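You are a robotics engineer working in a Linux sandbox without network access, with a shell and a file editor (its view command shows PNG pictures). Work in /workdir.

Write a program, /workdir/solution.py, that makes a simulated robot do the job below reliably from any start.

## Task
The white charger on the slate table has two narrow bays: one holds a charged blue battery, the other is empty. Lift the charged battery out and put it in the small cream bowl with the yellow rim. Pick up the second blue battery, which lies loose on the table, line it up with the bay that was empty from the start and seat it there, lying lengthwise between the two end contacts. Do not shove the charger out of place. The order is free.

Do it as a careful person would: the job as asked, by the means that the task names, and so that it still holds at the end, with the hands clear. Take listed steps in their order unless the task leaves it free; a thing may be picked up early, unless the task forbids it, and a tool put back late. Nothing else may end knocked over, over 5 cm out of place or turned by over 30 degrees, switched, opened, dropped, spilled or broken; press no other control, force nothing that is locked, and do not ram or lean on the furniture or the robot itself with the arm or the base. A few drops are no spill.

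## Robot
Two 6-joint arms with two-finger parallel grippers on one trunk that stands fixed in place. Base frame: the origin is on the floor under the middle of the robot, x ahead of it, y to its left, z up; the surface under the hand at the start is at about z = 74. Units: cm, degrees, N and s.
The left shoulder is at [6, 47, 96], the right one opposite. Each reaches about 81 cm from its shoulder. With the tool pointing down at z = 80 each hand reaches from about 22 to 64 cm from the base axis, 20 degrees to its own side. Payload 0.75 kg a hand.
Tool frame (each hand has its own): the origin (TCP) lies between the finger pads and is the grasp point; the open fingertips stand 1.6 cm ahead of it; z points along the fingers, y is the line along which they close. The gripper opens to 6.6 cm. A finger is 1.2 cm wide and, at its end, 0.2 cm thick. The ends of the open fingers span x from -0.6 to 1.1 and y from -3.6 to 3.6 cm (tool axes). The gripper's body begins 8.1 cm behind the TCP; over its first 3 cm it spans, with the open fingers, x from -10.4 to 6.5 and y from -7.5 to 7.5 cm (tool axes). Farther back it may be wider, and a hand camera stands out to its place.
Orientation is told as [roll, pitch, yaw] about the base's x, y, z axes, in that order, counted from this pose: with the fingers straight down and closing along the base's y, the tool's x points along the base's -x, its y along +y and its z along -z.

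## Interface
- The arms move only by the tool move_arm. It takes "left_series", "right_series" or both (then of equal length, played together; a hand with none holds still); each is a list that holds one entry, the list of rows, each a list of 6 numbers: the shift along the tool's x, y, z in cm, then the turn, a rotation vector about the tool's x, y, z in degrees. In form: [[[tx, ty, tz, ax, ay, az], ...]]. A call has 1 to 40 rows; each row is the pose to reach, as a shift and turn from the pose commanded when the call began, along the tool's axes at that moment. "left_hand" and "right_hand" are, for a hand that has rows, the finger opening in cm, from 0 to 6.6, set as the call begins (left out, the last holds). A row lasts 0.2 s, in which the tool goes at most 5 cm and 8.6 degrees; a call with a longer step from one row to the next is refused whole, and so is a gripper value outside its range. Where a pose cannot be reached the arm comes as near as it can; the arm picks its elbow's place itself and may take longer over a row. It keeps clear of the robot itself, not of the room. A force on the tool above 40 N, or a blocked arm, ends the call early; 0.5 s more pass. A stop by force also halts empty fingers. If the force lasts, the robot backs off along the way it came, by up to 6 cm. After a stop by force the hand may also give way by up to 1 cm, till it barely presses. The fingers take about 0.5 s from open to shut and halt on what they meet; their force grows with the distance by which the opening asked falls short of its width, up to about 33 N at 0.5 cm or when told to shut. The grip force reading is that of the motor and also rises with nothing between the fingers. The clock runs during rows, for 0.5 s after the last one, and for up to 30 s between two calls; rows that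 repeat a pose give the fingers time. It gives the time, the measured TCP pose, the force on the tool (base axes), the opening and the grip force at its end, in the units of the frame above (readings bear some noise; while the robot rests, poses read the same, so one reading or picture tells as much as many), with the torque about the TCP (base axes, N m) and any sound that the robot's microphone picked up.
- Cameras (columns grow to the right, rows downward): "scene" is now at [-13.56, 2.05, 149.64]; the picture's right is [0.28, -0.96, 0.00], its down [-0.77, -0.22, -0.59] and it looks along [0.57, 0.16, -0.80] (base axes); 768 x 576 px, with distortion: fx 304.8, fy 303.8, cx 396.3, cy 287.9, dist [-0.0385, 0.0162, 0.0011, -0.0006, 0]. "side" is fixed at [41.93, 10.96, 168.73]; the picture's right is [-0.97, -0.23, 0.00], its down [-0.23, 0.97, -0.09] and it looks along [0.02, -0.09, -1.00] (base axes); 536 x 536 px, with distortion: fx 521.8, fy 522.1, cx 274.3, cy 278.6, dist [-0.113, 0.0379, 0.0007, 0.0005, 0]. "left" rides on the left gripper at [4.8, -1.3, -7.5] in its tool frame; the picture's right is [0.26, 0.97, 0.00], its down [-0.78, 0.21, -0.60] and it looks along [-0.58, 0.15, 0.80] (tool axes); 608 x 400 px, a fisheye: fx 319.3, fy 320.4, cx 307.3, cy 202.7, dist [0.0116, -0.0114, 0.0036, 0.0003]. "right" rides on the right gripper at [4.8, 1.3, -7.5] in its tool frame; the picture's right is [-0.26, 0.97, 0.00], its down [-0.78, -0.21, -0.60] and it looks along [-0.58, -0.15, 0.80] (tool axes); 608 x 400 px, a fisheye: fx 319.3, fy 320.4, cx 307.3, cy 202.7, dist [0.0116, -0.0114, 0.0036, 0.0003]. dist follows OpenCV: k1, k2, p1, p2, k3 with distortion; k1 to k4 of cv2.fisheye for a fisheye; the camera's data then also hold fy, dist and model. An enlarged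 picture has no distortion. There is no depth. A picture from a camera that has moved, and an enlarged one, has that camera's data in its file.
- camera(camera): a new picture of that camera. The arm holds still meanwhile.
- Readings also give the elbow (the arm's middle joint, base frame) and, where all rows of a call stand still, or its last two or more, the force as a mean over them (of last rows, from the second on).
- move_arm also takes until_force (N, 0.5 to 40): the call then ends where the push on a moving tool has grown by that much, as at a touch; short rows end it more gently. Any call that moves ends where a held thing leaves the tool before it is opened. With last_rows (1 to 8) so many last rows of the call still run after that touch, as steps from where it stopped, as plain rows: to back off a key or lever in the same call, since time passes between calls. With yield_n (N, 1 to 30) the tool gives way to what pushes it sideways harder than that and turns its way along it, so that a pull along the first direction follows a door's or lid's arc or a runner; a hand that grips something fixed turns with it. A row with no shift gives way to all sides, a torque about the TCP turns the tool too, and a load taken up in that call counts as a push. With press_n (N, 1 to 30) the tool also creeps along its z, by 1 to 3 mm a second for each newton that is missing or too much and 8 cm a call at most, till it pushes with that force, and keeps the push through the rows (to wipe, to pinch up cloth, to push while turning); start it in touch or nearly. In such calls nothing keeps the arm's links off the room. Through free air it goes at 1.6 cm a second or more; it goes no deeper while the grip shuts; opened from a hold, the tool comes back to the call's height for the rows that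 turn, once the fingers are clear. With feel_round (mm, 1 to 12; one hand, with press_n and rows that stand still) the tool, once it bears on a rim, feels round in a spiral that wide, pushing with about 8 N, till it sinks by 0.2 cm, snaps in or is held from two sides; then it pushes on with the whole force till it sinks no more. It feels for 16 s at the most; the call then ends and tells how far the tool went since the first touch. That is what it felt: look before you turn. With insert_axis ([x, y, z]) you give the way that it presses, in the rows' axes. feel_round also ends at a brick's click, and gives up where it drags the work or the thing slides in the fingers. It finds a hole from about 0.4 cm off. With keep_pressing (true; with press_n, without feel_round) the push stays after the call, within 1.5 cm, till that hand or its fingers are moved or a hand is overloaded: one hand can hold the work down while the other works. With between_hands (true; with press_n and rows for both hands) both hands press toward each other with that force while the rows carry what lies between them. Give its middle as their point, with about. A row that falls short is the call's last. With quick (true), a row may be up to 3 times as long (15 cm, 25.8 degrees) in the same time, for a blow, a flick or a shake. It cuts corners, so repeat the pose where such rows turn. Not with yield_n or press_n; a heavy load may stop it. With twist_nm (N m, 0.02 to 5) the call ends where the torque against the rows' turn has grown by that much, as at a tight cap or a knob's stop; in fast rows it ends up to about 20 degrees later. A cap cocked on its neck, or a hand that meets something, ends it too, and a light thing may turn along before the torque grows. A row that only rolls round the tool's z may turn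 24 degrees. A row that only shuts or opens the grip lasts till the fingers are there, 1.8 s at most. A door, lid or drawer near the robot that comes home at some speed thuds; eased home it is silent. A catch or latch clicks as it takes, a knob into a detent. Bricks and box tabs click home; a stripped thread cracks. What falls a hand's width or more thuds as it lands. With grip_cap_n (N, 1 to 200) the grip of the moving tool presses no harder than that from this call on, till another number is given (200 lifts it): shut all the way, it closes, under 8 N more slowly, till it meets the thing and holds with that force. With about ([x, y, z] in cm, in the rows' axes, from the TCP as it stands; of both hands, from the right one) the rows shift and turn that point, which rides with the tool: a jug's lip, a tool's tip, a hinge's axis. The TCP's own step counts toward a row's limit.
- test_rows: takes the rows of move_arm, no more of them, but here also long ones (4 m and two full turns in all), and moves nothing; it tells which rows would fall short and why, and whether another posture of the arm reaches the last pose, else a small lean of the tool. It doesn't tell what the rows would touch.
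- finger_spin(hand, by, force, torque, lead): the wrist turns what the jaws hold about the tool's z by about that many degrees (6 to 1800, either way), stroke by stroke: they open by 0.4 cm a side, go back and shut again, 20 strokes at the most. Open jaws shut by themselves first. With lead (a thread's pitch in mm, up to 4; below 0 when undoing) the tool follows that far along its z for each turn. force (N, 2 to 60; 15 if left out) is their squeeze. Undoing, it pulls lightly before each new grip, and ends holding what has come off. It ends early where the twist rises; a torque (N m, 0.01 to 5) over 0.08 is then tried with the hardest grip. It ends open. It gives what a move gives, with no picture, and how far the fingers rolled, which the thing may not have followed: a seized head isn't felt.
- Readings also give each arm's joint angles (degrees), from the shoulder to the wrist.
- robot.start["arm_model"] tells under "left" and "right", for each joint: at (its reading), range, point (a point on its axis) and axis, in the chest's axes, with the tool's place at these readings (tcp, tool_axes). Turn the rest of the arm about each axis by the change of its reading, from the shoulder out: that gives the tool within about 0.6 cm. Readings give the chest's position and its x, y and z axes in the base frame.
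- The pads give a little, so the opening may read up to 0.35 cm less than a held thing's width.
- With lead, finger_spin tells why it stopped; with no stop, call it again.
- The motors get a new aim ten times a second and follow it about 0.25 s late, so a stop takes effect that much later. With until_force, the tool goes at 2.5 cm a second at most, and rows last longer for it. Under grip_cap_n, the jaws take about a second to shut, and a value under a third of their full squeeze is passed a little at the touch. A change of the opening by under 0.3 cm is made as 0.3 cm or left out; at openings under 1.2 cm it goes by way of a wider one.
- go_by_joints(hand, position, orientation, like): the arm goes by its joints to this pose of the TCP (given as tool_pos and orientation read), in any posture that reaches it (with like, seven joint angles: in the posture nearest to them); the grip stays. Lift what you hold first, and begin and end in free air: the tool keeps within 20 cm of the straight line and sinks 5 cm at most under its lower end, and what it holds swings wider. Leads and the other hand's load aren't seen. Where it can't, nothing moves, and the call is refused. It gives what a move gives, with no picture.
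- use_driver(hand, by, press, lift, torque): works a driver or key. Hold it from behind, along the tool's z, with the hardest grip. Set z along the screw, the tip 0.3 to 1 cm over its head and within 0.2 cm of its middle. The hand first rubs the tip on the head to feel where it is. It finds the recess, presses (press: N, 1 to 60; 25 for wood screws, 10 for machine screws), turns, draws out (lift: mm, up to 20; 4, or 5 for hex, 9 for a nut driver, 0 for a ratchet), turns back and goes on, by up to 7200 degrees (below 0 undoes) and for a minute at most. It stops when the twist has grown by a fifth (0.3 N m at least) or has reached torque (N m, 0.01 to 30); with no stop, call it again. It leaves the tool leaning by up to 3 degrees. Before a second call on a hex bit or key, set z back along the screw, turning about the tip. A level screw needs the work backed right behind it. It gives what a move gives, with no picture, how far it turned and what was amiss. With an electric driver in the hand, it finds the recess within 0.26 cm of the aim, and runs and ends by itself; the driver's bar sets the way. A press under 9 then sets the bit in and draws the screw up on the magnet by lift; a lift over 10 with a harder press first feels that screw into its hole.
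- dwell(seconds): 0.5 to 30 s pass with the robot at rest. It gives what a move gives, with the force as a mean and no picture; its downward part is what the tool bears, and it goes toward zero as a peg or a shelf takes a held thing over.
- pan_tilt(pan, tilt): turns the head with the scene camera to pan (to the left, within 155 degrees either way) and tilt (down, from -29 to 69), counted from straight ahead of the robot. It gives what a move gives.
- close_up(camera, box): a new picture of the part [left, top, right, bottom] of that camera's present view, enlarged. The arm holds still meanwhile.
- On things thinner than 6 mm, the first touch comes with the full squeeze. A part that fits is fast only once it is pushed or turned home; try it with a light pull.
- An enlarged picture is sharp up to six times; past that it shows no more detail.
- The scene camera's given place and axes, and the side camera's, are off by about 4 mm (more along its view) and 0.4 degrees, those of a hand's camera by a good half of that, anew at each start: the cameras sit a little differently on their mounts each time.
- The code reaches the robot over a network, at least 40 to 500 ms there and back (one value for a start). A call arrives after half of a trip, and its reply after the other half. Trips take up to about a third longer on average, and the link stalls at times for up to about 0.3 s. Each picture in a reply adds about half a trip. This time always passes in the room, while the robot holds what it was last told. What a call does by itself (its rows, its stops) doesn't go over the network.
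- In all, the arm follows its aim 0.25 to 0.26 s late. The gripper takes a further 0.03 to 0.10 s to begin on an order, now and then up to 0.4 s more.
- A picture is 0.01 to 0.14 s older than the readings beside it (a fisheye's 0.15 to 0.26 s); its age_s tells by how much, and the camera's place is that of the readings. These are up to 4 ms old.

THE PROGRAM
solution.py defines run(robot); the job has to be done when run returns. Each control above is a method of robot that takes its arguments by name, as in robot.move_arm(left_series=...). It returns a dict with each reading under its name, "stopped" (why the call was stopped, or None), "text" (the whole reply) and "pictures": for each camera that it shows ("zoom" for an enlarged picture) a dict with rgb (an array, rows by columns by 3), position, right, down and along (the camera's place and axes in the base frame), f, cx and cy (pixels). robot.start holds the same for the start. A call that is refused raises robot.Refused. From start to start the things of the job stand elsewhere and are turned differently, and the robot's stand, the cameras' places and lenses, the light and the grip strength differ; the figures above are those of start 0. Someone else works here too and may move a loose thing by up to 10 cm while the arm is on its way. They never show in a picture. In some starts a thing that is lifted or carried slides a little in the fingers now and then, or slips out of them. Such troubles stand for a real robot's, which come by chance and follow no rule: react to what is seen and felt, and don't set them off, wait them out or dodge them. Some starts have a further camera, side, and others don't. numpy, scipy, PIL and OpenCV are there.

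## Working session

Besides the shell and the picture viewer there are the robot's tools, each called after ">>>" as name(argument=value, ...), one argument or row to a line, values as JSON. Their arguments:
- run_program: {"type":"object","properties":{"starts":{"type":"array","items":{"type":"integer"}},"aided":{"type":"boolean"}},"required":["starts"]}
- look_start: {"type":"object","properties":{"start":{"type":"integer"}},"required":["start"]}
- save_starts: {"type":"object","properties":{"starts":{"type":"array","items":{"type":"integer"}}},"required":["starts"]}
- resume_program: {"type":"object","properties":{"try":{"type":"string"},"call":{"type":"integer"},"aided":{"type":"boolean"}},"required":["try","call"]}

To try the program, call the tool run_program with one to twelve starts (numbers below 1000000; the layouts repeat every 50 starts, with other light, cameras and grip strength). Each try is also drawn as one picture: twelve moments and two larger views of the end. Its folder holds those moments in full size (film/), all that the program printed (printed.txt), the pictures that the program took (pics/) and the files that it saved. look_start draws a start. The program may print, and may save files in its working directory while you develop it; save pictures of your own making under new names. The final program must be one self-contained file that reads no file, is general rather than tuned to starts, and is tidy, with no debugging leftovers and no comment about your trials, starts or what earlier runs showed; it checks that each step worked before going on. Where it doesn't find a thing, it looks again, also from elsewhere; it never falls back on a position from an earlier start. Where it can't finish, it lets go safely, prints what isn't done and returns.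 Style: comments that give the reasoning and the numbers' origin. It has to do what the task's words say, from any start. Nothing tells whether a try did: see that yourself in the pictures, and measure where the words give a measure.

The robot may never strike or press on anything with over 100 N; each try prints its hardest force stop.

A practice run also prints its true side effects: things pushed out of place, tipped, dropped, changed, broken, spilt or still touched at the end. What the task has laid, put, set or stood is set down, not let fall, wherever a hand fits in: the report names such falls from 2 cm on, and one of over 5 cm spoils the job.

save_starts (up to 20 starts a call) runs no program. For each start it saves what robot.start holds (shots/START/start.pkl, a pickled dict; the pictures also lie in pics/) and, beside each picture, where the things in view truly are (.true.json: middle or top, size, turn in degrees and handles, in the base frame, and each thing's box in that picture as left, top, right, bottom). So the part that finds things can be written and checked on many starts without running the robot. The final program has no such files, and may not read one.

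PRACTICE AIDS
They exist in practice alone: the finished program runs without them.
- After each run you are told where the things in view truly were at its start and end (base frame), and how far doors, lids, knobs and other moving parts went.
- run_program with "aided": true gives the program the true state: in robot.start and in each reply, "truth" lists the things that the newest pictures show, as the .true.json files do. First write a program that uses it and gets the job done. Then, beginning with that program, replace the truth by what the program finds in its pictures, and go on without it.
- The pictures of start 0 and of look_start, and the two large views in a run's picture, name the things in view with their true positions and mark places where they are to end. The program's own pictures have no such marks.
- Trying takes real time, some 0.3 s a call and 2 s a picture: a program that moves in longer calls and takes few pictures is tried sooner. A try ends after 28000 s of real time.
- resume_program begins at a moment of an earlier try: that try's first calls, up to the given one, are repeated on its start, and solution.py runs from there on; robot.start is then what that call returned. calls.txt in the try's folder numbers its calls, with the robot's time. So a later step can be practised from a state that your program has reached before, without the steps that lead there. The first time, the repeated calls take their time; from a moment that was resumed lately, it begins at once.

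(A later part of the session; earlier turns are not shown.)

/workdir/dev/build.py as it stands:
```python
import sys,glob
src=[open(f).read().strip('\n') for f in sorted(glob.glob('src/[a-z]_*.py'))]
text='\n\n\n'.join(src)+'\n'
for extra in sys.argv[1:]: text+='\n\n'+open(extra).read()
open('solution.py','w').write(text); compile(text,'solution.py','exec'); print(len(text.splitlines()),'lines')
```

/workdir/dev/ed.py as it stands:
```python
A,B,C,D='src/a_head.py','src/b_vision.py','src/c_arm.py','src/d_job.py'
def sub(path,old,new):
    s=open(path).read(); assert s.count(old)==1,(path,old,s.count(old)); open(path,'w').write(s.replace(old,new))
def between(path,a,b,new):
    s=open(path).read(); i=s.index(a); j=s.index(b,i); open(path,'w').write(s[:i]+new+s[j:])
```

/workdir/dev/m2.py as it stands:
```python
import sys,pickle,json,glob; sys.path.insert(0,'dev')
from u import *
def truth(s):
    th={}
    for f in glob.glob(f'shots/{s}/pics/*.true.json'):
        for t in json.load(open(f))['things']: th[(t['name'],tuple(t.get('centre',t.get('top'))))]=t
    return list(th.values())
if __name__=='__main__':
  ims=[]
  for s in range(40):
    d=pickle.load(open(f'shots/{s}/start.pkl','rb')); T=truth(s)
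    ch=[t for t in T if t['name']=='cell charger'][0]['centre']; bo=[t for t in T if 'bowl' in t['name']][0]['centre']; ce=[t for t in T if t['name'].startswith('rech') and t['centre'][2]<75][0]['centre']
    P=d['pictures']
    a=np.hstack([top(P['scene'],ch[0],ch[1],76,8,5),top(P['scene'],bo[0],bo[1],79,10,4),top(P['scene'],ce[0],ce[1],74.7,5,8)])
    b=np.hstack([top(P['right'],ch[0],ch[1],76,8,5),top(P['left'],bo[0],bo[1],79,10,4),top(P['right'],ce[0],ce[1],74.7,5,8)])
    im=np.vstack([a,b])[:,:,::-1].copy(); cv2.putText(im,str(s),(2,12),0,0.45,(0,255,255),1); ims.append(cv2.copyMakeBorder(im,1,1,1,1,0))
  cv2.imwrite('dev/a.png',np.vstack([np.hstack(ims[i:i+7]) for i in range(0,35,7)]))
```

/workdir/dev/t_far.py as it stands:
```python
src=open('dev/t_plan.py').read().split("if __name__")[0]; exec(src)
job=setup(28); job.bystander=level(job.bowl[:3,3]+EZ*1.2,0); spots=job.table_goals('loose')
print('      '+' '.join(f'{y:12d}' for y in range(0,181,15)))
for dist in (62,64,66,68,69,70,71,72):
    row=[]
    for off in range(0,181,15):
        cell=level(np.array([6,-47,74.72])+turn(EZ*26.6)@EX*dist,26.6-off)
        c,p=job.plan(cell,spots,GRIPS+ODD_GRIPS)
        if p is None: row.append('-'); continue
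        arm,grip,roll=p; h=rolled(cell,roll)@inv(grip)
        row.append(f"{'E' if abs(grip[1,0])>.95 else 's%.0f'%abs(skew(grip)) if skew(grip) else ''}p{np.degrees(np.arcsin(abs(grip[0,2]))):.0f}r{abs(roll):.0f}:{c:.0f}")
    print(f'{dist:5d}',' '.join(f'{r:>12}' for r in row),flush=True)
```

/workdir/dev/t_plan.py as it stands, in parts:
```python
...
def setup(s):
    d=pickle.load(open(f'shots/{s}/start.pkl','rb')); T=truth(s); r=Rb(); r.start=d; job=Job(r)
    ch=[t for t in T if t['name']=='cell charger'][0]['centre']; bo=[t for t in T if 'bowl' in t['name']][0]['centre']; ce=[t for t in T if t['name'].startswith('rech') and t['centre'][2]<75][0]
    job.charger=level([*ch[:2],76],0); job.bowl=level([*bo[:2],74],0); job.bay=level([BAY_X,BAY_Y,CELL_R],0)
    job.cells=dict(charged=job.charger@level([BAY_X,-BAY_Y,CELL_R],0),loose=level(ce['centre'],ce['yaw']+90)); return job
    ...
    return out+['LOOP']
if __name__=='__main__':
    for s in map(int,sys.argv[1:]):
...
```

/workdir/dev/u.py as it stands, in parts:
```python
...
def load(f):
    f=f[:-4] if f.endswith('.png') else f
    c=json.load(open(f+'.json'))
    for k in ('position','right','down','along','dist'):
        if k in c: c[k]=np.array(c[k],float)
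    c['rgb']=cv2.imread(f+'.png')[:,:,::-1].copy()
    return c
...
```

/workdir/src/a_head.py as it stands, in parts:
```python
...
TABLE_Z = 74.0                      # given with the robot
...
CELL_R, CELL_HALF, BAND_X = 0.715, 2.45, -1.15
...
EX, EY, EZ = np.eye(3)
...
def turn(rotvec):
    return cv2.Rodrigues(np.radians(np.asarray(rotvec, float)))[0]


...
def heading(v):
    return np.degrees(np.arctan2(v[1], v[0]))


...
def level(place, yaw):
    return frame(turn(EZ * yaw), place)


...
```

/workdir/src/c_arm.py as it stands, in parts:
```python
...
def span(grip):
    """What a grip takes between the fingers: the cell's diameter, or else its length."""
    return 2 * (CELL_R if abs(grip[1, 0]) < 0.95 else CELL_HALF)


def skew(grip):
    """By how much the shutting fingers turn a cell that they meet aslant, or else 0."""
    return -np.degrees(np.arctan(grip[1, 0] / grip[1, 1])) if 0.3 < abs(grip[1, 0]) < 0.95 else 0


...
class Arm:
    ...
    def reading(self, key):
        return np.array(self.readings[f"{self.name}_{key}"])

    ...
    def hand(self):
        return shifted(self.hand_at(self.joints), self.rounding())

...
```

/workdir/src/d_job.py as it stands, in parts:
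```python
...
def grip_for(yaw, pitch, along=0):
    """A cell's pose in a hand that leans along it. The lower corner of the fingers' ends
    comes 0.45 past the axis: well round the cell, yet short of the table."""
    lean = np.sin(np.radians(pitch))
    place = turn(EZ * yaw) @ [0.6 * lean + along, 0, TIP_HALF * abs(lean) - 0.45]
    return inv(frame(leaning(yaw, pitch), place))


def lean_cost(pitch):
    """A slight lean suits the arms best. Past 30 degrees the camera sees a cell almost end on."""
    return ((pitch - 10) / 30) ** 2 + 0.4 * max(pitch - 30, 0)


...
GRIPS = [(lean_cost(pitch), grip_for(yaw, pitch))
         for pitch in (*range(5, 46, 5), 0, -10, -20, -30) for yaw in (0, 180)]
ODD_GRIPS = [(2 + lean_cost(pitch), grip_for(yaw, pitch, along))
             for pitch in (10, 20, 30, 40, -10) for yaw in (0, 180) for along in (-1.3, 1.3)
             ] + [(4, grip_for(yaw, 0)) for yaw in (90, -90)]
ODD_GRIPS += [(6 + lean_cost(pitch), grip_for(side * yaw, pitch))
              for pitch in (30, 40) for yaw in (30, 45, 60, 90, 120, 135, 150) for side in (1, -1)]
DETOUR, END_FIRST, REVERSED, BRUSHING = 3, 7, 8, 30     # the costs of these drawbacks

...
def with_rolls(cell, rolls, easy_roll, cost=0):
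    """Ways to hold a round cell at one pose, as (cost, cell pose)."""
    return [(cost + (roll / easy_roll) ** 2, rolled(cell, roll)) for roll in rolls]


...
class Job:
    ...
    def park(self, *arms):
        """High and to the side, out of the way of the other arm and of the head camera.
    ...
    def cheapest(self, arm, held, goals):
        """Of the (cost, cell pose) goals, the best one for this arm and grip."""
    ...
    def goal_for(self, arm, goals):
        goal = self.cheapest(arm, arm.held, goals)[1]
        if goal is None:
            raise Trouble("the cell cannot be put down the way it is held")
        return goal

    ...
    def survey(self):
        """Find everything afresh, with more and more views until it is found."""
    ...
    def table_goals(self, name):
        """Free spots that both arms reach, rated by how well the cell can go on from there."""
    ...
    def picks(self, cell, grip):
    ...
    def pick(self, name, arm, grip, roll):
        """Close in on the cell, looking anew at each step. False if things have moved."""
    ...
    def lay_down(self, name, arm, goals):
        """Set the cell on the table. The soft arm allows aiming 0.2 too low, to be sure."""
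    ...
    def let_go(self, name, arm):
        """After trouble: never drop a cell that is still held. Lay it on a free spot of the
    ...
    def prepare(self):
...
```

```bash
cd /workdir && python3 - <<'E'
exec(open('dev/ed.py').read())
sub(D,'''ODD_GRIPS += [(6 + lean_cost(pitch), grip_for(side * yaw, pitch))
              for pitch in (30, 40) for yaw in (30, 45, 60, 90, 120, 135, 150) for side in (1, -1)]
''','''ODD_GRIPS += [(pitch / 5 + abs(skew(grip_for(yaw, pitch))) / 30, grip_for(side * yaw, pitch))
              for pitch in (35, 45) for yaw in (30, 45, 60, 90, 120, 135, 150) for side in (1, -1)]
''')
E
python3 dev/t_far.py
cat > dev/aslant.py <<'E'
# ---- development only: move the loose cell about with the rarely used grips ----
def _run(robot):
    job=Job(robot); job.prepare(); job.survey(); arm=job.arms[1]; job.park(job.arms[0]); job.bystander=job.cells['charged']
    rng=np.random.default_rng(int(abs(np.sum(robot.start['left_tool_pos'])*1000)))
    def goals(dist,offs):
        b=rng.uniform(14,22); spot=np.array([6,-47,TABLE_Z+CELL_R])+turn(EZ*b)@EX*dist
        return [g for o in offs for y in (0,180) for g in with_rolls(level(spot,b+o+y),(-12,0,12),17)]
    sk=lambda s,p:[(0,grip_for(side*y,p)) for y in (s,180-s) for side in (1,-1)]
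    side=rng.choice([1,-1])
    steps=[('plain',GRIPS,goals(58,[45*side])),('s45p35',sk(45,35),goals(56,[-50*side,-40*side])),('s60p45',sk(60,45),goals(68,[30,-30,20,-20])),
           ('s30p45',sk(30,45),goals(56,[45*side])),('s60p35',sk(60,35),goals(56,[45*side])),('ends0',sk(90,0),goals(58,[90])),('ends35',sk(90,35),goals(70,[90])),
           ('auto',GRIPS+ODD_GRIPS,job.table_goals('loose'))]
    for label,grips,gs in steps:
        for attempt in range(3):
            plan=job.plan(job.cells['loose'],gs,grips)[1]
            if plan is None: print(label,'no plan'); break
            try:
                if not job.pick('loose',*plan): print(label,'again'); continue
                print(label,'held',arm.held[:3,3].round(2),arm.held[:3,0].round(2),arm.reading('opening'),'lean',np.degrees(np.arccos(-arm.hand[2,2])).round())
                try: job.goal_for(arm,gs); g=gs
                except Trouble: g=job.table_goals('loose'); print('   other spot')
                job.lay_down('loose',arm,g); print('   laid',job.cells['loose'][:3,3].round(1),round(heading(job.cells['loose'][:3,0]))); break
            except job.setbacks as t:
                print(label,'TROUBLE',t); job.let_go('loose',arm); job.survey(); job.park(job.arms[0])
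    job.park(arm)
E
python3 dev/build.py dev/trace.py dev/aslant.py
```

```text
                 0           15           30           45           60           75           90          105          120          135          150          165          180
   62      p25r0:4      p25r0:4      p25r0:4      p25r5:5     p25r10:5     p20r15:6      p5r20:7     p15r15:6     p25r10:5      p25r5:5      p25r0:4      p25r0:4      p25r0:4
   64      p25r0:5      p30r0:4      p30r5:5     p30r10:5     p30r15:6     p20r20:8      p5r25:9     p15r20:8     p25r15:6     p30r10:6      p30r5:5      p30r0:5      p25r0:5
   66      p30r0:5      p30r5:5     p30r10:6     p30r15:6     p30r20:8    p20r25:10     p5r25:11    p15r25:10     p25r20:8     p30r15:7     p30r10:6      p30r5:6      p30r0:5
   68      p30r0:8      p30r5:8     p30r15:8     p30r20:9    p30r25:11    Ep35r5:13    Ep35r5:13    Ep35r5:13    p25r25:11     p30r20:9     p30r15:8     p30r10:9      p30r0:9
   69     p35r0:10    p30r10:10    p30r15:10    p30r20:11    p30r25:13    Ep35r5:14    Ep35r5:13    Ep35r5:14    p30r25:13    p30r20:11    p30r20:10    p30r10:10     p35r0:11
   70     p40r0:12    p30r15:12    p30r20:12    p30r25:13            -   Ep35r10:14    Ep35r5:14    Ep35r5:16  s45p45r0:17    p30r25:13    p30r20:12    p30r15:13     p40r0:13
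   71     p40r0:13    p40r10:14    p30r20:14    p30r25:15  s45p45r0:19   Ep35r15:16   Ep35r10:15   Ep35r15:16  s60p45r0:19    p30r25:16    p30r20:15     p40r5:15     p40r0:15
   72     p40r0:15    p40r10:16    p40r20:18            -            -            -            -            -            -            -    p40r20:19    p40r10:17     p40r0:17
1687 lines
```

```bash
cd /workdir && python3 - <<'E'
exec(open('dev/ed.py').read())
between(D,'ODD_GRIPS = [(2 +','DETOUR, END_FIRST','''OFF_MIDDLE = [(2 + lean_cost(pitch), grip_for(yaw, pitch, along))
              for pitch in (10, 20, 30, 40, -10) for yaw in (0, 180) for along in (-1.3, 1.3)]
BY_ENDS = [(4 + pitch / 10, grip_for(yaw, pitch)) for pitch in (0, 35) for yaw in (90, -90)]
ASLANT = [(pitch / 5 + slant / 30, grip_for(yaw + side * slant, pitch))
          for pitch in (35, 40, 45) for yaw in (0, 180) for slant in (30, 45, 60)
          for side in (1, -1)]
ODD_GRIPS = OFF_MIDDLE + BY_ENDS + ASLANT
''')
E
cat > dev/t_far2.py <<'E'
src=open('dev/t_plan.py').read().split("if __name__")[0]; exec(src)
job=setup(28); job.bystander=level(job.bowl[:3,3]+EZ*1.2,0); arm=job.arms[1]
for dist in np.arange(66,72.6,0.5):
    row=''
    for off in range(0,180,4):
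        cell=level(np.array([6,-47,74.72])+turn(EZ*22)@EX*dist,22-off)
        c,g=min(((gc+job.cheapest(arm,g,job.picks(cell,g))[0],g) for gc,g in GRIPS+ODD_GRIPS),key=lambda x:x[0])
        row+='-' if np.isinf(c) else 'E' if span(g)>3 else 's' if skew(g) else '.'
    print(dist,row,flush=True)
E
time python3 dev/t_far2.py; python3 dev/build.py dev/trace.py dev/aslant.py
```

```text
66.0 .............................................
66.5 .............................................
67.0 ....................EEEEEE...................
67.5 ...................EEEEEEEE..................
68.0 ..................EEEEEEEEEE.................
68.5 .................EEEEEEEEEEEE................
69.0 ................EEEEEEEEEEEEEE...............
69.5 ................EEEEEEEEEEEEEE...............
70.0 ...............sEEEEEEEEEEEEEEs..............
70.5 ..............sssEEEEEEEEEEEEsss.............
71.0 .............sssssEEEEEEEEEEsssss............
71.5 ...........ss-sss--E-EEEE-E--sss-ss..........
72.0 ..........--------------------------.........
72.5 ----....------------------------------....---
1689 lines
real	2m22.886s
user	2m22.737s
sys	0m0.055s
```

>>> run_program(
  starts=[311,323,336],
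  aided=true,
)

```text
start 311: the program ran to its end; ended at 373 s after 160 calls; force stops 0; side effects: none; picture: runs/033_start311/film.png
truly, at the start (base frame, cm): rechargeable cell middle [46.2, -7.1, 76.7], turned -90.0 degrees; small mixing bowl middle [44.6, 17.3, 76.8], turned 4.0 degrees; rechargeable cell middle [48.0, -16.9, 74.7], turned -79.0 degrees; left charger bay top [46.2, -2.8, 76.0], turned -90.0 degrees; cell charger middle [44.6, -5.0, 75.6], turned -90.0 degrees; cell charger cord middle [57.6, -3.4, 77.2]; cell charger plug middle [68.0, -5.0, 76.1], turned -90.0 degrees
truly, at the end (base frame, cm): rechargeable cell middle [46.2, -7.1, 76.7], turned -90.0 degrees; small mixing bowl middle [44.6, 17.3, 76.8], turned 4.0 degrees; rechargeable cell middle [30.0, -0.5, 74.7], turned -91.0 degrees; left charger bay top [46.2, -2.8, 76.0], turned -90.0 degrees
plain TROUBLE the cell is not where it was expected
plain held [ 0.16  0.07 -0.33] [-0.98  0.01  0.17] 1.26 lean 10.0
   laid [ 61.50 -30.10  74.60] -29
s45p35 no plan
s60p45 held [-1.42  0.03  0.89] [ 0.73  0.01 -0.69] 1.26 lean 43.0
   laid [ 71.40 -27.20  74.70] 168
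s30p45 no plan
s60p35 held [ 0.03  0.00 -0.38] [ 0.82  0.00 -0.57] 1.26 lean 35.0
   laid [ 58.20 -26.80  74.70] 155
ends0 held [-0.26  0.01 -0.43] [-0.03  1.00  0.06] 4.79 lean 5.0
   laid [ 60.90 -28.50  74.70] 111
ends35 held [-0.18 -0.03 -0.03] [ 0.01  1.00  0.10] 4.79 lean 24.0
   other spot
   laid [29.50 -0.20 74.60] 122
auto held [-0.07  0.07 -0.06] [-0.93 -0.01  0.36] 1.24 lean 20.0
   laid [30.20 -0.00 74.40] -1

start 323: the program crashed; ended at 472 s after 215 calls; force stops 1, the hardest at 40 N; side effects: cell is still touched; picture: runs/033_start323/film.png
truly, at the start (base frame, cm): rechargeable cell middle [46.3, -7.1, 76.7], turned -90.0 degrees; small mixing bowl middle [35.7, 17.9, 76.8], turned -52.0 degrees; rechargeable cell middle [42.8, -17.3, 74.7], turned 10.0 degrees; left charger bay top [46.2, -2.8, 76.0], turned -90.0 degrees; cell charger middle [44.7, -5.0, 75.6], turned -90.0 degrees; cell charger cord middle [57.6, -3.4, 77.2]; cell charger plug middle [68.0, -5.0, 76.1], turned -90.0 degrees
truly, at the end (base frame, cm): rechargeable cell middle [46.3, -7.1, 76.7], turned -90.0 degrees; small mixing bowl middle [35.7, 17.9, 76.8], turned -52.0 degrees; rechargeable cell middle [30.0, 0.3, 76.8], turned -90.0 degrees; left charger bay top [46.2, -2.8, 76.0], turned -90.0 degrees; cell charger middle [44.7, -5.0, 75.6], turned -90.0 degrees; cell charger cord middle [57.6, -3.4, 77.2]; cell charger plug middle [68.0, -5.0, 76.1], turned -90.0 degrees
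plain held [ 0.02 -0.04 -0.43] [-0.97 -0.01  0.25] 1.25 lean 15.0
   laid [ 62.30 -32.40  74.50] 60
s45p35 no plan
s60p45 held [-0.69 -0.05  0.36] [ 0.75 -0.01 -0.67] 1.25 lean 44.0
s60p45 TROUBLE the right arm was stopped: stopped in row 25 (right hand): the force on the tool passed its limit at 40 N (the readings are from after the stop); the commanded pose is now the measured one
s60p45 no plan
s30p45 no plan
s60p35 TROUBLE the right arm was stopped: stopped in row 9 (right hand): the held thing left the tool; the commanded pose is now the measured one
s60p35 TROUBLE the right arm was stopped: None
s60p35 held [ 0.53 -0.09 -0.46] [ 0.83 -0.02 -0.56] 1.27 lean 35.0
   laid [ 60.00 -31.70  74.60] -119
ends0 held [-0.07 -0.01 -0.53] [-0.01 -1.00  0.00] 4.78 lean 5.0
   laid [ 60.10 -25.70  74.70] -69
ends35 held [ 0.11 -0.01 -0.35] [-0.00 -1.00  0.00] 4.78 lean 25.0
   other spot
   laid [ 30.10   0.30  74.70] 0
auto TROUBLE the left arm was stopped: None
Traceback (most recent call last):
  File "solution.py", line 1657, in run
    try: _run(R())
         ~~~~^^^^^
  File "solution.py", line 1683, in _run
    print(label,'held',arm.held[:3,3].round(2),arm.held[:3,0].round(2),arm.reading('opening'),'lean',np.degrees(np.arccos(-arm.hand[2,2])).round())
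                       ~~~~~~~~^^^^^^
TypeError: 'NoneType' object is not subscriptable

start 336: the program ran to its end; ended at 195 s after 95 calls; force stops 0; side effects: none; picture: runs/033_start336/film.png
truly, at the start (base frame, cm): rechargeable cell middle [51.3, -2.1, 76.7], turned -90.0 degrees; small mixing bowl middle [35.2, 16.3, 76.8], turned 180.0 degrees; rechargeable cell middle [34.9, -20.1, 74.7], turned 154.0 degrees; left charger bay top [51.2, 2.2, 76.0], turned -90.0 degrees; cell charger middle [49.7, 0.0, 75.6], turned -90.0 degrees; cell charger cord middle [62.6, 1.5, 77.2]
truly, at the end (base frame, cm): rechargeable cell middle [51.3, -2.1, 76.7], turned -90.0 degrees; small mixing bowl middle [35.2, 16.3, 76.8], turned 180.0 degrees; rechargeable cell middle [29.0, 0.6, 74.7], turned -90.0 degrees; left charger bay top [51.2, 2.2, 76.0], turned -90.0 degrees
plain held [ 0.11 -0.03 -0.37] [ 1.00 -0.01 -0.07] 1.26 lean 5.0
   laid [ 61.90 -31.30  74.60] 151
s45p35 no plan
s60p45 held [ 0.31  0.00  0.09] [-0.69  0.02  0.72] 1.23 lean 47.0
   laid [ 70.30 -22.00  74.60] -140
s30p45 again
s30p45 no plan
s60p35 no plan
ends0 no plan
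ends35 no plan
auto held [ 0.25 -0.09 -0.28] [-0.87 -0.03  0.49] 1.23 lean 32.0
   laid [ 29.90   0.40  74.50] 0
```

```bash
cd /workdir && grep -n "STOPPED\|PICK\|LET_GO\|LAY_DOWN\|SURVEY" runs/033_start323/dev.txt | cut -c1-200; echo; awk '/PICK/{n++} n==2' runs/033_start323/dev.txt | grep -v "charger\|cell2\|bowl#" | head -70 | cut -c1-170
```

```text
6:   1.3 SURVEY
55:  33.0 PICK loose right [-0.97  0.00  0.26] pitch 15 roll 0 at [ 42.59 -17.08  74.72] h104.0 t0.0
83:  53.0 LAY_DOWN loose right
101:  67.3 PICK loose right [ 0.35  0.87 -0.35] pitch 21 roll 0 at [ 62.33 -32.43  74.52] h60.2 t-0.0
129:  91.8 LAY_DOWN loose right
132:  98.2 STOPPED stopped in row 25 (right hand): the force on the tool passed its limit at 40 N (the readings are from after the stop); the commanded pose is now the measured one
133:  98.2 LET_GO loose right
135: 103.2 LAY_DOWN loose right
152: 131.7 SURVEY
186: 158.3 PICK loose right [-0.41  0.87  0.29] pitch 17 roll 0 at [31.24 -2.14 74.72] h176.0 t0.0
218: 184.1 STOPPED stopped in row 9 (right hand): the held thing left the tool; the commanded pose is now the measured one
219: 184.1 LET_GO loose right
221: 185.2 SURVEY
253: 213.6 PICK loose right [ 0.41  0.87 -0.29] pitch 17 roll 0 at [30.20 -0.16 74.72] h120.0 t0.0
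267: 231.5 LET_GO loose right
268: 231.5 SURVEY
300: 260.0 PICK loose right [ 0.41  0.87 -0.29] pitch 17 roll 0 at [30.23 -0.18 74.72] h120.0 t0.0
338: 296.6 LAY_DOWN loose right
356: 333.6 PICK loose right [-0.00 -1.00  0.00] pitch 0 roll 5 at [ 59.98 -31.71  74.65] h-118.7 t-0.0
384: 355.6 LAY_DOWN loose right
401: 369.7 PICK loose right [-0.00 -1.00  0.00] pitch 0 roll -10 at [ 60.12 -25.70  74.66] h-68.9 t-0.0
429: 388.1 LAY_DOWN loose right
446: 408.6 PICK loose left [-0.98  0.00  0.17] pitch 10 roll 0 at [ 30.15   0.30  74.74] h-0.2 t-0.0
448: 414.4 LET_GO loose right
449: 414.4 SURVEY
482: 446.8 PICK loose left [-0.98  0.00  0.17] pitch 10 roll 0 at [ 29.88   0.25  74.72] h0.0 t0.0

  67.3 PICK loose right [ 0.35  0.87 -0.35] pitch 21 roll 0 at [ 62.33 -32.43  74.52] h60.2 t-0.0
  69.1   set_fingers right 6.6 -> 6.55 F 0.0 
  77.6   travel right to [ 60.41 -29.12  78.68] err [ 0.05 -0.02 -0.01  0.22 -0.01 -0.09] q [ 33  57  58 -46  72 107] 
  77.6       truth [([46.3, -7.1, 76.7], -90.0, 9), ([62.4, -32.4, 74.7], -30.0, 18)] [('bowl', [35.7, 17.9]), ('rger', [44.7, -5.0])]
  77.6     cells#38 ['[ 62.34 -32.36  74.52] h56.0 t0.0 L0.95']
  77.6     fit#38 cell 81/98 [ 62.28 -32.68  74.43] h58.7 t-0.0 moved [-0.06 -0.32 -0.09 -0.01  0.01  2.69]
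  77.6     fit#38 cell 81/98 [ 62.28 -32.68  74.43] h58.7 t-0.0 moved [-0.06 -0.32 -0.09 -0.01  0.01  2.69]
  77.6     fit#38 cell 52/98 [ 63.10 -32.12  74.11] h-118.7 t0.0 moved [ 0.04 -0.83 -0.41 -0.00  0.00  5.27]
  77.6       truth [([46.3, -7.1, 76.7], -90.0, 9), ([62.4, -32.4, 74.7], -30.0, 18)] [('bowl', [35.7, 17.9]), ('rger', [44.7, -5.0])]
  82.2   move right err [ 0.16  0.24  0.22  0.69 -0.52  0.17] 
  82.2       truth [([46.3, -7.1, 76.7], -90.0, 9), ([62.4, -32.4, 74.7], -30.0, 18)] [('bowl', [35.7, 17.9]), ('rger', [44.7, -5.0])]
  82.2     fit#41 cell 96/98 [ 62.23 -32.60  74.53] h60.0 t-0.0 moved [-0.05  0.09  0.10 -0.00  0.00  1.36]
  82.2     fit#41 cell 96/98 [ 62.23 -32.60  74.53] h60.0 t-0.0 moved [-0.18 -0.13  0.10 -0.00  0.00  6.34]
  84.7   move right err [ 0.01  0.05  0.03  0.35  0.04  0.09] 
  84.7       truth [([46.3, -7.1, 76.7], -90.0, 9), ([62.4, -32.4, 74.7], -30.0, 18)] [('bowl', [35.7, 17.9]), ('rger', [44.7, -5.0])]
  84.7     fit#43 cell 86/98 [ 62.25 -32.59  74.53] h59.9 t-0.0 moved [ 0.02  0.00  0.01 -0.02  0.01 -0.18]
  84.7     fit#43 cell 86/98 [ 62.25 -32.59  74.53] h59.8 t-0.0 moved [-0.10 -0.21  0.01 -0.02  0.01  4.79]
  87.4   inch right S err [-0.10  0.06  0.00  0.57  0.10  0.22] dz -0.05 F [-16.90  -8.80   8.40] 
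  87.4       truth [([46.3, -7.1, 76.7], -90.0, 9), ([62.4, -32.4, 74.7], -30.0, 18)] [('bowl', [35.7, 17.9]), ('rger', [44.7, -5.0])]
  87.4     fit#45 cell 72/98 [ 62.29 -32.63  74.55] h59.7 t-0.1 moved [ 0.04 -0.03  0.02 -0.01  0.01 -0.16]
  87.4     fit#45 cell 72/98 [ 62.28 -32.63  74.55] h59.7 t-0.1 moved [-0.09 -0.25  0.02 -0.01  0.01 -0.15]
  89.1   set_fingers right 0 -> 1.25 F 33.1 
  91.8   inch right SW err [-0.02  0.13 -0.01  0.26  0.68  0.10] dz -0.01 F [ 20.10  10.40 -10.30] 
  91.8       truth [([46.3, -7.1, 76.7], -90.0, 9), ([62.9, -33.5, 76.9], 30.0, 22)] [('bowl', [35.7, 17.9]), ('rger', [44.7, -5.0])]
  91.8     fit#48 cell 48/91 [ 62.59 -33.53  76.70] h120.7 t-2.3 moved [ 0.47 -0.90  0.01 -2.35 -1.35  0.88]
  91.8     fit#48 cell 36/92 [ 61.27 -31.39  76.29] h119.5 t-10.3 moved [ -0.48   0.59  -0.01 -14.52  -8.28  -0.23]
  91.8   check_hold held [-0.69 -0.05  0.36] axis [ 0.75 -0.01 -0.67] open 1.25 
  91.8 LAY_DOWN loose right
  91.8       truth [([46.3, -7.1, 76.7], -90.0, 9), ([62.9, -33.6, 76.9], 30.0, 22)] [('bowl', [35.7, 17.9]), ('rger', [44.7, -5.0])]
  98.2 STOPPED stopped in row 25 (right hand): the force on the tool passed its limit at 40 N (the readings are from after the stop); the commanded pose is now the measur
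  98.2 LET_GO loose right
 100.9   move right err [ 0.56  0.19  2.02  0.42 -1.65  0.06] 
 103.2 LAY_DOWN loose right
 103.2       truth [([46.3, -7.1, 76.7], -90.0, 9), ([67.1, -27.6, 82.0], 106.0, 37)] [('bowl', [35.7, 17.9]), ('rger', [44.7, -5.0])]
 113.9   travel right to [ 33.79 -27.88  82.13] err [ 0.05 -0.02  0.00  0.09 -0.19 -0.03] q [ 36   5 132  -5  30  33] 
 121.6   travel right to [31.25 -1.95 76.32] err [-0.02  0.00  0.09  0.04  0.06 -0.17] q [ 77  43  92 -56  48 114] 
 121.6       truth [([46.3, -7.1, 76.7], -90.0, 9), ([32.1, -2.0, 76.7], 90.0, 21)] [('bowl', [35.7, 17.9]), ('rger', [44.7, -5.0])]
 121.6     fit#57 cell 47/89 [32.21 -1.98 76.63] h178.7 t3.1 moved [ 0.23  0.02  0.03  0.01  3.01 -1.14]
 121.6     fit#57 cell 23/88 [30.39 -2.10 76.01] h177.4 t1.3 moved [-0.34 -0.11 -0.19  0.00  1.26 -2.41]
 121.6   check_hold held [-0.88 -0.02  0.49] axis [ 0.71  0.01 -0.70] open 1.25 
 125.2   move right err [ 0.01  0.09  0.35  0.36  0.37 -0.23] 
 126.2   set_fingers right 2.23 -> 2.23 F 0.1 
 131.7   inch right SW err [-0.18 -0.07  0.06 -1.35  1.09 -0.12] dz 0.06 F [ 3.20  9.80 -9.70] 
 131.7       truth [([46.3, -7.1, 76.7], -90.0, 9), ([31.9, -2.2, 74.7], 91.0, 1)] [('bowl', [35.7, 17.9]), ('rger', [44.7, -5.0])]
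 131.7     cells#61 ['[31.04 -2.21 74.86] h180.0 t0.0 L0.76']
 131.7     fit#61 cell 89/98 [32.11 -2.26 74.58] h-179.2 t0.0 moved [ 1.06 -0.05 -0.28 -0.00  0.00  0.78]
 131.7     fit#61 cell 89/98 [32.11 -2.26 74.58] h-179.2 t0.0 moved [ 1.07 -0.05 -0.28 -0.00  0.00 -4.20]
 131.7     fit#61 cell 49/83 [30.74 -2.27 74.61] h0.7 t0.0 moved [ 0.99  0.05 -0.25  0.00 -0.00 -4.35]
 131.7 SURVEY
 138.3   travel right to [ 36.00 -36.00 104.00] err [ 0.03  0.03  0.09 -0.10  0.30 -0.05] q [ 20  -8 100   1  86  16] 
 138.3       truth [([46.3, -7.1, 76.7], -90.0, 9), ([31.9, -2.2, 74.7], 91.0, 1)] [('bowl', [35.7, 17.9]), ('rger', [44.7, -5.0])]
 138.3       truth [([46.3, -7.1, 76.7], -90.0, 9), ([31.9, -2.2, 74.7], 91.0, 1)] [('bowl', [35.7, 17.9]), ('rger', [44.7, -5.0])]
 145.2   travel left to [ 46.46  12.15  93.80] err [ 0.06  0.15 -0.02  0.08 -0.02  0.15] q [ 31  24  83  33  57 -71] 
 145.2       truth [([46.3, -7.1, 76.7], -90.0, 9), ([31.9, -2.2, 74.7], 91.0, 1)] [('bowl', [35.7, 17.9]), ('rger', [44.7, -5.0])]
 145.2   correct left by [-0.01 -0.02  0.02  0.09 -0.03  0.00] off [-0.13  0.03 -0.06  0.20  2.26 -1.70] shift [ 0.53  0.11  0.03] 
 151.7   travel right to [ 46.68 -21.20  93.09] err [ 0.02 -0.10  0.24  0.02  0.27 -0.17] q [ 19  18  94  37  60 -91] 
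 151.7       truth [([46.3, -7.1, 76.7], -90.0, 9), ([31.9, -2.2, 74.7], 91.0, 1)] [('bowl', [35.7, 17.9]), ('rger', [44.7, -5.0])]
 151.7   correct right by [ 0.02  0.02  0.01 -0.06 -0.05 -0.00] off [-0.03  0.15  0.00 -0.76  2.04  3.91] shift [ 0.55  0.34  0.07] 
 151.7     cells#66 ['[46.25 -6.92 76.91] h0.0 t0.0 L0.98']
 151.7     cells#68 ['[46.25 -7.15 76.91] h0.0 t0.0 L1.00']
 151.7     cells#63 ['[47.78 -7.25 74.72] h0.0 t0.0 L0.97', '[31.24 -2.14 74.72] h176.0 t0.0 L0.89']
 158.3   travel left to [  36.00   36.00  104.00] err [ 0.11  0.07  0.04 -0.02 -0.11 -0.12] q [ 20  -8 100   0  86  22] 
 158.3   plan None 
 158.3   plan None 
 158.3   plan cost 32.1 right grip axis [-0.41  0.87  0.29] pitch 17 roll 0 
```

```bash
cd /workdir && sed -n '186,268p;429,450p' runs/033_start323/dev.txt | grep -v "charger\|cell2\|bowl#" | cut -c1-150; python3 - <<'E'
import pickle,numpy as np
np.set_printoptions(precision=1,suppress=True,linewidth=200)
d=pickle.load(open('/workdir/runs/033_start323/dev.pkl','rb'))
for m in d['moves']:
    if 85<m[6]<104 or 213<m[6]<232: print(m[0],m[6],m[7],'q0',m[1],'aim0',m[2],'goal',m[3][-1],'end',m[5])
E
```

```text
 158.3 PICK loose right [-0.41  0.87  0.29] pitch 17 roll 0 at [31.24 -2.14 74.72] h176.0 t0.0
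 159.9   set_fingers right 6.6 -> 6.6 F 0.2 
 164.4   travel right to [32.60 -4.93 79.47] err [ 0.01  0.16  0.34  0.20 -0.06  0.13] q [  45   34   98   49   45 -109] 
 164.4       truth [([46.3, -7.1, 76.7], -90.0, 9), ([31.9, -2.2, 74.7], 91.0, 1)] [('bowl', [35.7, 17.9]), ('rger', [44.7, -5.0])]
 164.4     cells#72 ['[31.76 -1.81 74.72] h180.0 t0.0 L0.99']
 164.4     fit#72 cell 95/98 [31.86 -1.85 74.66] h-178.9 t0.0 moved [ 0.11 -0.04 -0.05 -0.00  0.01  1.13]
 164.4     fit#72 cell 95/98 [31.86 -1.85 74.66] h-178.9 t0.0 moved [ 0.11 -0.04 -0.05 -0.00  0.01  1.13]
 164.4     fit#72 cell 72/98 [30.32 -1.46 74.31] h0.2 t-0.0 moved [-0.13  0.35 -0.41 -0.00  0.00  0.22]
 164.4       truth [([46.3, -7.1, 76.7], -90.0, 9), ([31.9, -2.2, 74.7], 91.0, 1)] [('bowl', [35.7, 17.9]), ('rger', [44.7, -5.0])]
 168.9   move right err [ 0.01  0.01  0.21  0.19  0.03  0.18] 
 168.9       truth [([46.3, -7.1, 76.7], -90.0, 9), ([31.9, -2.2, 74.7], 91.0, 1)] [('bowl', [35.7, 17.9]), ('rger', [44.7, -5.0])]
 168.9     fit#75 cell 88/98 [31.92 -1.96 74.74] h-179.2 t0.0 moved [ 0.06 -0.11  0.08  0.00 -0.01 -0.33]
 168.9     fit#75 cell 88/98 [31.92 -1.96 74.74] h-179.2 t0.0 moved [ 0.06 -0.11  0.08  0.00 -0.01 -0.33]
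 171.4   move right err [ 0.16  0.20  0.25  0.14 -0.28 -0.21] 
 171.4       truth [([46.3, -7.1, 76.7], -90.0, 9), ([31.9, -2.2, 74.7], 91.0, 1)] [('bowl', [35.7, 17.9]), ('rger', [44.7, -5.0])]
 171.4     fit#77 cell 94/98 [31.90 -1.96 74.74] h-179.2 t-0.0 moved [-0.02  0.00 -0.00  0.00 -0.01 -0.04]
 171.4     fit#77 cell 94/98 [31.90 -1.96 74.74] h-179.2 t-0.0 moved [-0.02  0.00 -0.00  0.00 -0.01 -0.04]
 173.3   inch right W err [-0.04 -0.04  0.00 -0.63  0.54 -0.25] dz 1.94 F [-2.00  0.00 -3.70] 
 175.8   inch right S err [-0.09 -0.05  0.00 -0.58  0.54 -0.16] dz 0.31 F [-1.00 -1.90  5.00] 
 175.8       truth [([46.3, -7.1, 76.7], -90.0, 9), ([31.9, -2.2, 74.7], 91.0, 1)] [('bowl', [35.7, 17.9]), ('rger', [44.7, -5.0])]
 175.8     fit#80 cell 87/98 [31.90 -1.89 74.74] h-179.0 t0.0 moved [-0.01  0.06  0.00 -0.00  0.01  0.27]
 175.8     fit#80 cell 87/98 [31.90 -1.89 74.74] h-179.0 t0.0 moved [-0.01  0.06  0.00 -0.00  0.01  0.27]
 177.7   inch right S err [-0.13 -0.13  0.00 -0.54  0.56 -0.41] dz 0.17 F [-3.60 -3.10  4.20] 
 177.7       truth [([46.3, -7.1, 76.7], -90.0, 9), ([31.9, -2.2, 74.7], 91.0, 1)] [('bowl', [35.7, 17.9]), ('rger', [44.7, -5.0])]
 177.7     fit#82 cell 89/98 [31.87 -1.91 74.77] h-179.0 t0.0 moved [-0.03 -0.02  0.02 -0.00  0.01  0.01]
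 177.7     fit#82 cell 89/98 [31.87 -1.91 74.77] h-179.0 t0.0 moved [-0.03 -0.02  0.02 -0.00  0.01  0.01]
 179.6   inch right S err [-0.09 -0.10  0.00 -0.51  0.62 -0.49] dz 0.11 F [-2.50 -2.90  4.90] 
 179.6       truth [([46.3, -7.1, 76.7], -90.0, 9), ([31.9, -2.2, 74.7], 91.0, 1)] [('bowl', [35.7, 17.9]), ('rger', [44.7, -5.0])]
 179.6     fit#84 cell 85/98 [31.88 -1.94 74.79] h-179.2 t0.0 moved [ 0.02 -0.03  0.02  0.00 -0.01 -0.28]
 179.6     fit#84 cell 85/98 [31.88 -1.94 74.79] h-179.2 t0.0 moved [ 0.02 -0.03  0.02  0.00 -0.01 -0.28]
 181.3   set_fingers right 0 -> 1.27 F 33.4 
 184.1 STOPPED stopped in row 9 (right hand): the held thing left the tool; the commanded pose is now the measured one
 184.1 LET_GO loose right
 185.2   set_fingers right 2.23 -> 2.21 F 0.0 
 185.2 SURVEY
 192.7   travel right to [ 36.00 -36.00 104.00] err [-0.12 -0.19  0.59  1.25 -0.78 -0.31] q [ 19 -10 100   2  86  15] 
 193.6       truth [([46.3, -7.1, 76.7], -90.0, 9), ([30.8, -0.5, 74.7], 32.0, 63)] [('bowl', [35.7, 17.9])]
 193.6       truth [([46.3, -7.1, 76.7], -90.0, 9), ([30.8, -0.5, 74.7], 32.0, 63)] [('bowl', [35.7, 17.9])]
 200.6   travel left to [ 46.46  12.15  93.80] err [-0.06  0.12  0.05  0.29  0.04  0.21] q [ 31  24  84  32  57 -71] 
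 200.6       truth [([46.3, -7.1, 76.7], -90.0, 9), ([30.8, -0.5, 74.7], 32.0, 63)] [('bowl', [35.7, 17.9]), ('rger', [44.7, -5.0])]
 200.6   correct left by [ 0.02 -0.02 -0.01 -0.03 -0.03 -0.02] off [-0.13  0.04 -0.05  0.23  2.23 -1.75] shift [ 0.54  0.11  0.03] 
 207.0   travel right to [ 46.68 -21.20  93.09] err [ 0.01 -0.05  0.10  0.06 -0.23  0.06] q [ 19  17  95  37  59 -91] 
 207.0       truth [([46.3, -7.1, 76.7], -90.0, 9), ([30.8, -0.5, 74.7], 32.0, 63)] [('bowl', [35.7, 17.9]), ('rger', [44.7, -5.0])]
 207.0   correct right by [-0.03 -0.07  0.00 -0.05  0.07  0.04] off [-0.05  0.14 -0.01 -0.82  2.16  3.95] shift [ 0.58  0.31  0.08] 
 207.0     cells#94 ['[46.25 -6.92 76.91] h0.0 t0.0 L0.98']
 207.0     cells#96 ['[46.25 -7.15 76.91] h0.0 t0.0 L1.00']
 207.0     cells#91 ['[47.78 -7.25 74.72] h0.0 t0.0 L0.97', '[30.20 -0.16 74.72] h120.0 t0.0 L0.96']
 213.6   travel left to [  36.00   36.00  104.00] err [ 0.06  0.09  0.04  0.30 -0.03  0.31] q [ 21  -8 100   0  86  22] 
 213.6   plan cost 0.0 right grip axis [ 0.41  0.87 -0.29] pitch 17 roll 0 
 213.6 PICK loose right [ 0.41  0.87 -0.29] pitch 17 roll 0 at [30.20 -0.16 74.72] h120.0 t0.0
 214.9   set_fingers right 6.6 -> 6.58 F 0.1 
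 227.1   travel right to [27.10 -0.16 79.47] err [-0.07  0.05  0.07  0.18  0.06  0.02] q [ 80  39  89 -43  52 103] 
 227.1       truth [([46.3, -7.1, 76.7], -90.0, 9), ([30.8, -0.5, 74.7], 32.0, 63)] [('bowl', [35.7, 17.9]), ('rger', [44.7, -5.0])]
 227.1     cells#101 ['[30.70 -0.38 74.72] h120.0 t0.0 L0.94']
 227.1     fit#101 cell 98/98 [30.92 -0.49 74.68] h121.4 t-0.0 moved [ 0.22 -0.11 -0.03 -0.01 -0.00  1.40]
 227.1     fit#101 cell 98/98 [30.92 -0.49 74.68] h121.4 t-0.0 moved [ 0.22 -0.11 -0.03 -0.01 -0.00  1.40]
 227.1     fit#101 cell 51/98 [ 30.02   1.05  74.65] h-58.5 t0.0 moved [-0.03  0.30 -0.06 -0.00 -0.00  1.54]
 227.1       truth [([46.3, -7.1, 76.7], -90.0, 9), ([30.8, -0.5, 74.7], 32.0, 63)] [('bowl', [35.7, 17.9]), ('rger', [44.7, -5.0])]
 228.8   move right err [-4.41 -0.61  2.09 -3.04  0.70 -1.47] 
 228.8       truth [([46.3, -7.1, 76.7], -90.0, 9), ([30.8, -0.5, 74.7], 32.0, 63)] [('bowl', [35.7, 17.9]), ('rger', [44.7, -5.0])]
 228.8     fit#104 cell 95/98 [30.93 -0.49 74.69] h121.4 t-0.0 moved [ 0.01 -0.00  0.01 -0.01 -0.00 -0.00]
 228.8     fit#104 cell 95/98 [30.93 -0.49 74.69] h121.4 t-0.0 moved [ 0.14 -0.21  0.01 -0.01 -0.00  0.00]
 231.5 LET_GO loose right
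 231.5 SURVEY
 388.1 LAY_DOWN loose right
 388.1       truth [([46.3, -7.1, 76.7], -90.0, 9), ([60.2, -25.7, 77.1], -158.0, 49)] [('bowl', [35.7, 17.9]), ('rger', [44.7, -5.0])]
 400.8   travel right to [ 29.99   0.11  76.16] err [-0.02  0.01  0.04  0.01 -0.19  0.17] q [ 64  47  71   0  60 -30] 
 400.8       truth [([46.3, -7.1, 76.7], -90.0, 9), ([30.0, -0.2, 76.4], -90.0, 24)] [('bowl', [35.7, 17.9]), ('rger', [44.7, -5.0])]
 400.8     fit#182 cell 92/96 [29.98 -0.02 76.40] h0.3 t0.1 moved [ 0.00 -0.03 -0.15 -0.00  0.08  0.13]
 400.8     fit#182 cell 92/96 [29.98 -0.02 76.40] h0.3 t0.1 moved [ 0.00 -0.03 -0.15 -0.00  0.08  0.13]
 400.8   check_hold held [ 0.14 -0.01 -0.20] axis [-0.00 -1.00  0.00] open 4.78 
 404.1   move right err [ 0.12  0.35  0.33  0.59 -0.30 -0.05] 
 405.1   set_fingers right 5.58 -> 5.57 F 0.1 
 408.6   inch right SW err [ 0.03 -0.08 -0.04  0.32 -0.26 -0.06] dz -0.04 F [ 8.00 15.80 -7.70] 
 408.6       truth [([46.3, -7.1, 76.7], -90.0, 9), ([30.1, 0.2, 74.7], -90.0, 27)] [('bowl', [35.7, 17.9]), ('rger', [44.7, -5.0])]
 408.6     cells#186 ['[ 30.24   0.23  74.84] h0.0 t0.0 L1.00']
 408.6     fit#186 cell 98/98 [ 30.15   0.30  74.74] h-0.2 t-0.0 moved [-0.09  0.07 -0.10  0.00  0.00 -0.17]
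 408.6     fit#186 cell 98/98 [ 30.15   0.30  74.74] h-0.2 t-0.0 moved [-0.09  0.07 -0.10  0.00  0.00 -0.17]
 408.6     fit#186 cell 72/98 [ 31.48   0.34  74.63] h179.7 t-0.0 moved [-0.05  0.10 -0.21 -0.00 -0.00 -0.26]
 408.6   plan cost 3.2 left grip axis [-0.98  0.00  0.17] pitch 10 roll 0 (1.0s)
 408.6 PICK loose left [-0.98  0.00  0.17] pitch 10 roll 0 at [ 30.15   0.30  74.74] h-0.2 t-0.0
 411.3   set_fingers left 2.23 -> 2.21 F 0.0 
 414.4 LET_GO loose right
 414.4 SURVEY
 418.7   travel left to [  36.00   36.00  104.00] err [-0.16 -0.79 -0.31 -0.97 -0.47 -0.54] q [ 22  -8 101   0  85  22] 
right 89.1 91.8 q0 [ 28.9  61.6  58.5 -48.4  66.2 107.5] aim0 [ 28.9  61.2  58.1 -48.5  66.1 107.6] goal [ 28.9  59.3  58.5 -47.4  68.3 104.9] end [ 28.9  59.   58.9 -47.1  67.7 105.1]
right 98.2 100.9 q0 [17.4 61.2 39.8  1.5 67.   9. ] aim0 [17.4 61.2 39.8  1.5 67.   9. ] goal [17.4 59.8 38.7  1.5 69.5  9. ] end [17.4 58.5 37.8  1.4 70.   9. ]
right 103.2 113.9 q0 [17.4 58.4 37.7  1.4 70.3  9. ] aim0 [17.4 56.6 37.9  1.5 69.7  9. ] goal [ 36.4   5.4 131.6  -5.   29.9  32.7] end [ 36.3   5.3 131.6  -5.1  29.8  32.7]
right 214.9 227.1 q0 [ 19.2  17.6  94.6  36.8  58.9 -91.4] aim0 [ 19.3  17.3  94.1  37.   58.7 -91.4] goal [ 79.8  39.   88.5 -43.   52.3 102.8] end [ 79.9  38.8  88.7 -43.   52.2 102.9]
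right 227.1 228.8 q0 [ 79.9  38.8  88.7 -43.   52.2 102.9] aim0 [ 79.9  38.7  88.6 -43.2  52.1 103. ] goal [ 74.8  42.1  87.9 -47.5  44.7 103.5] end [ 79.9  38.9  88.7 -43.   52.2 103. ]
```

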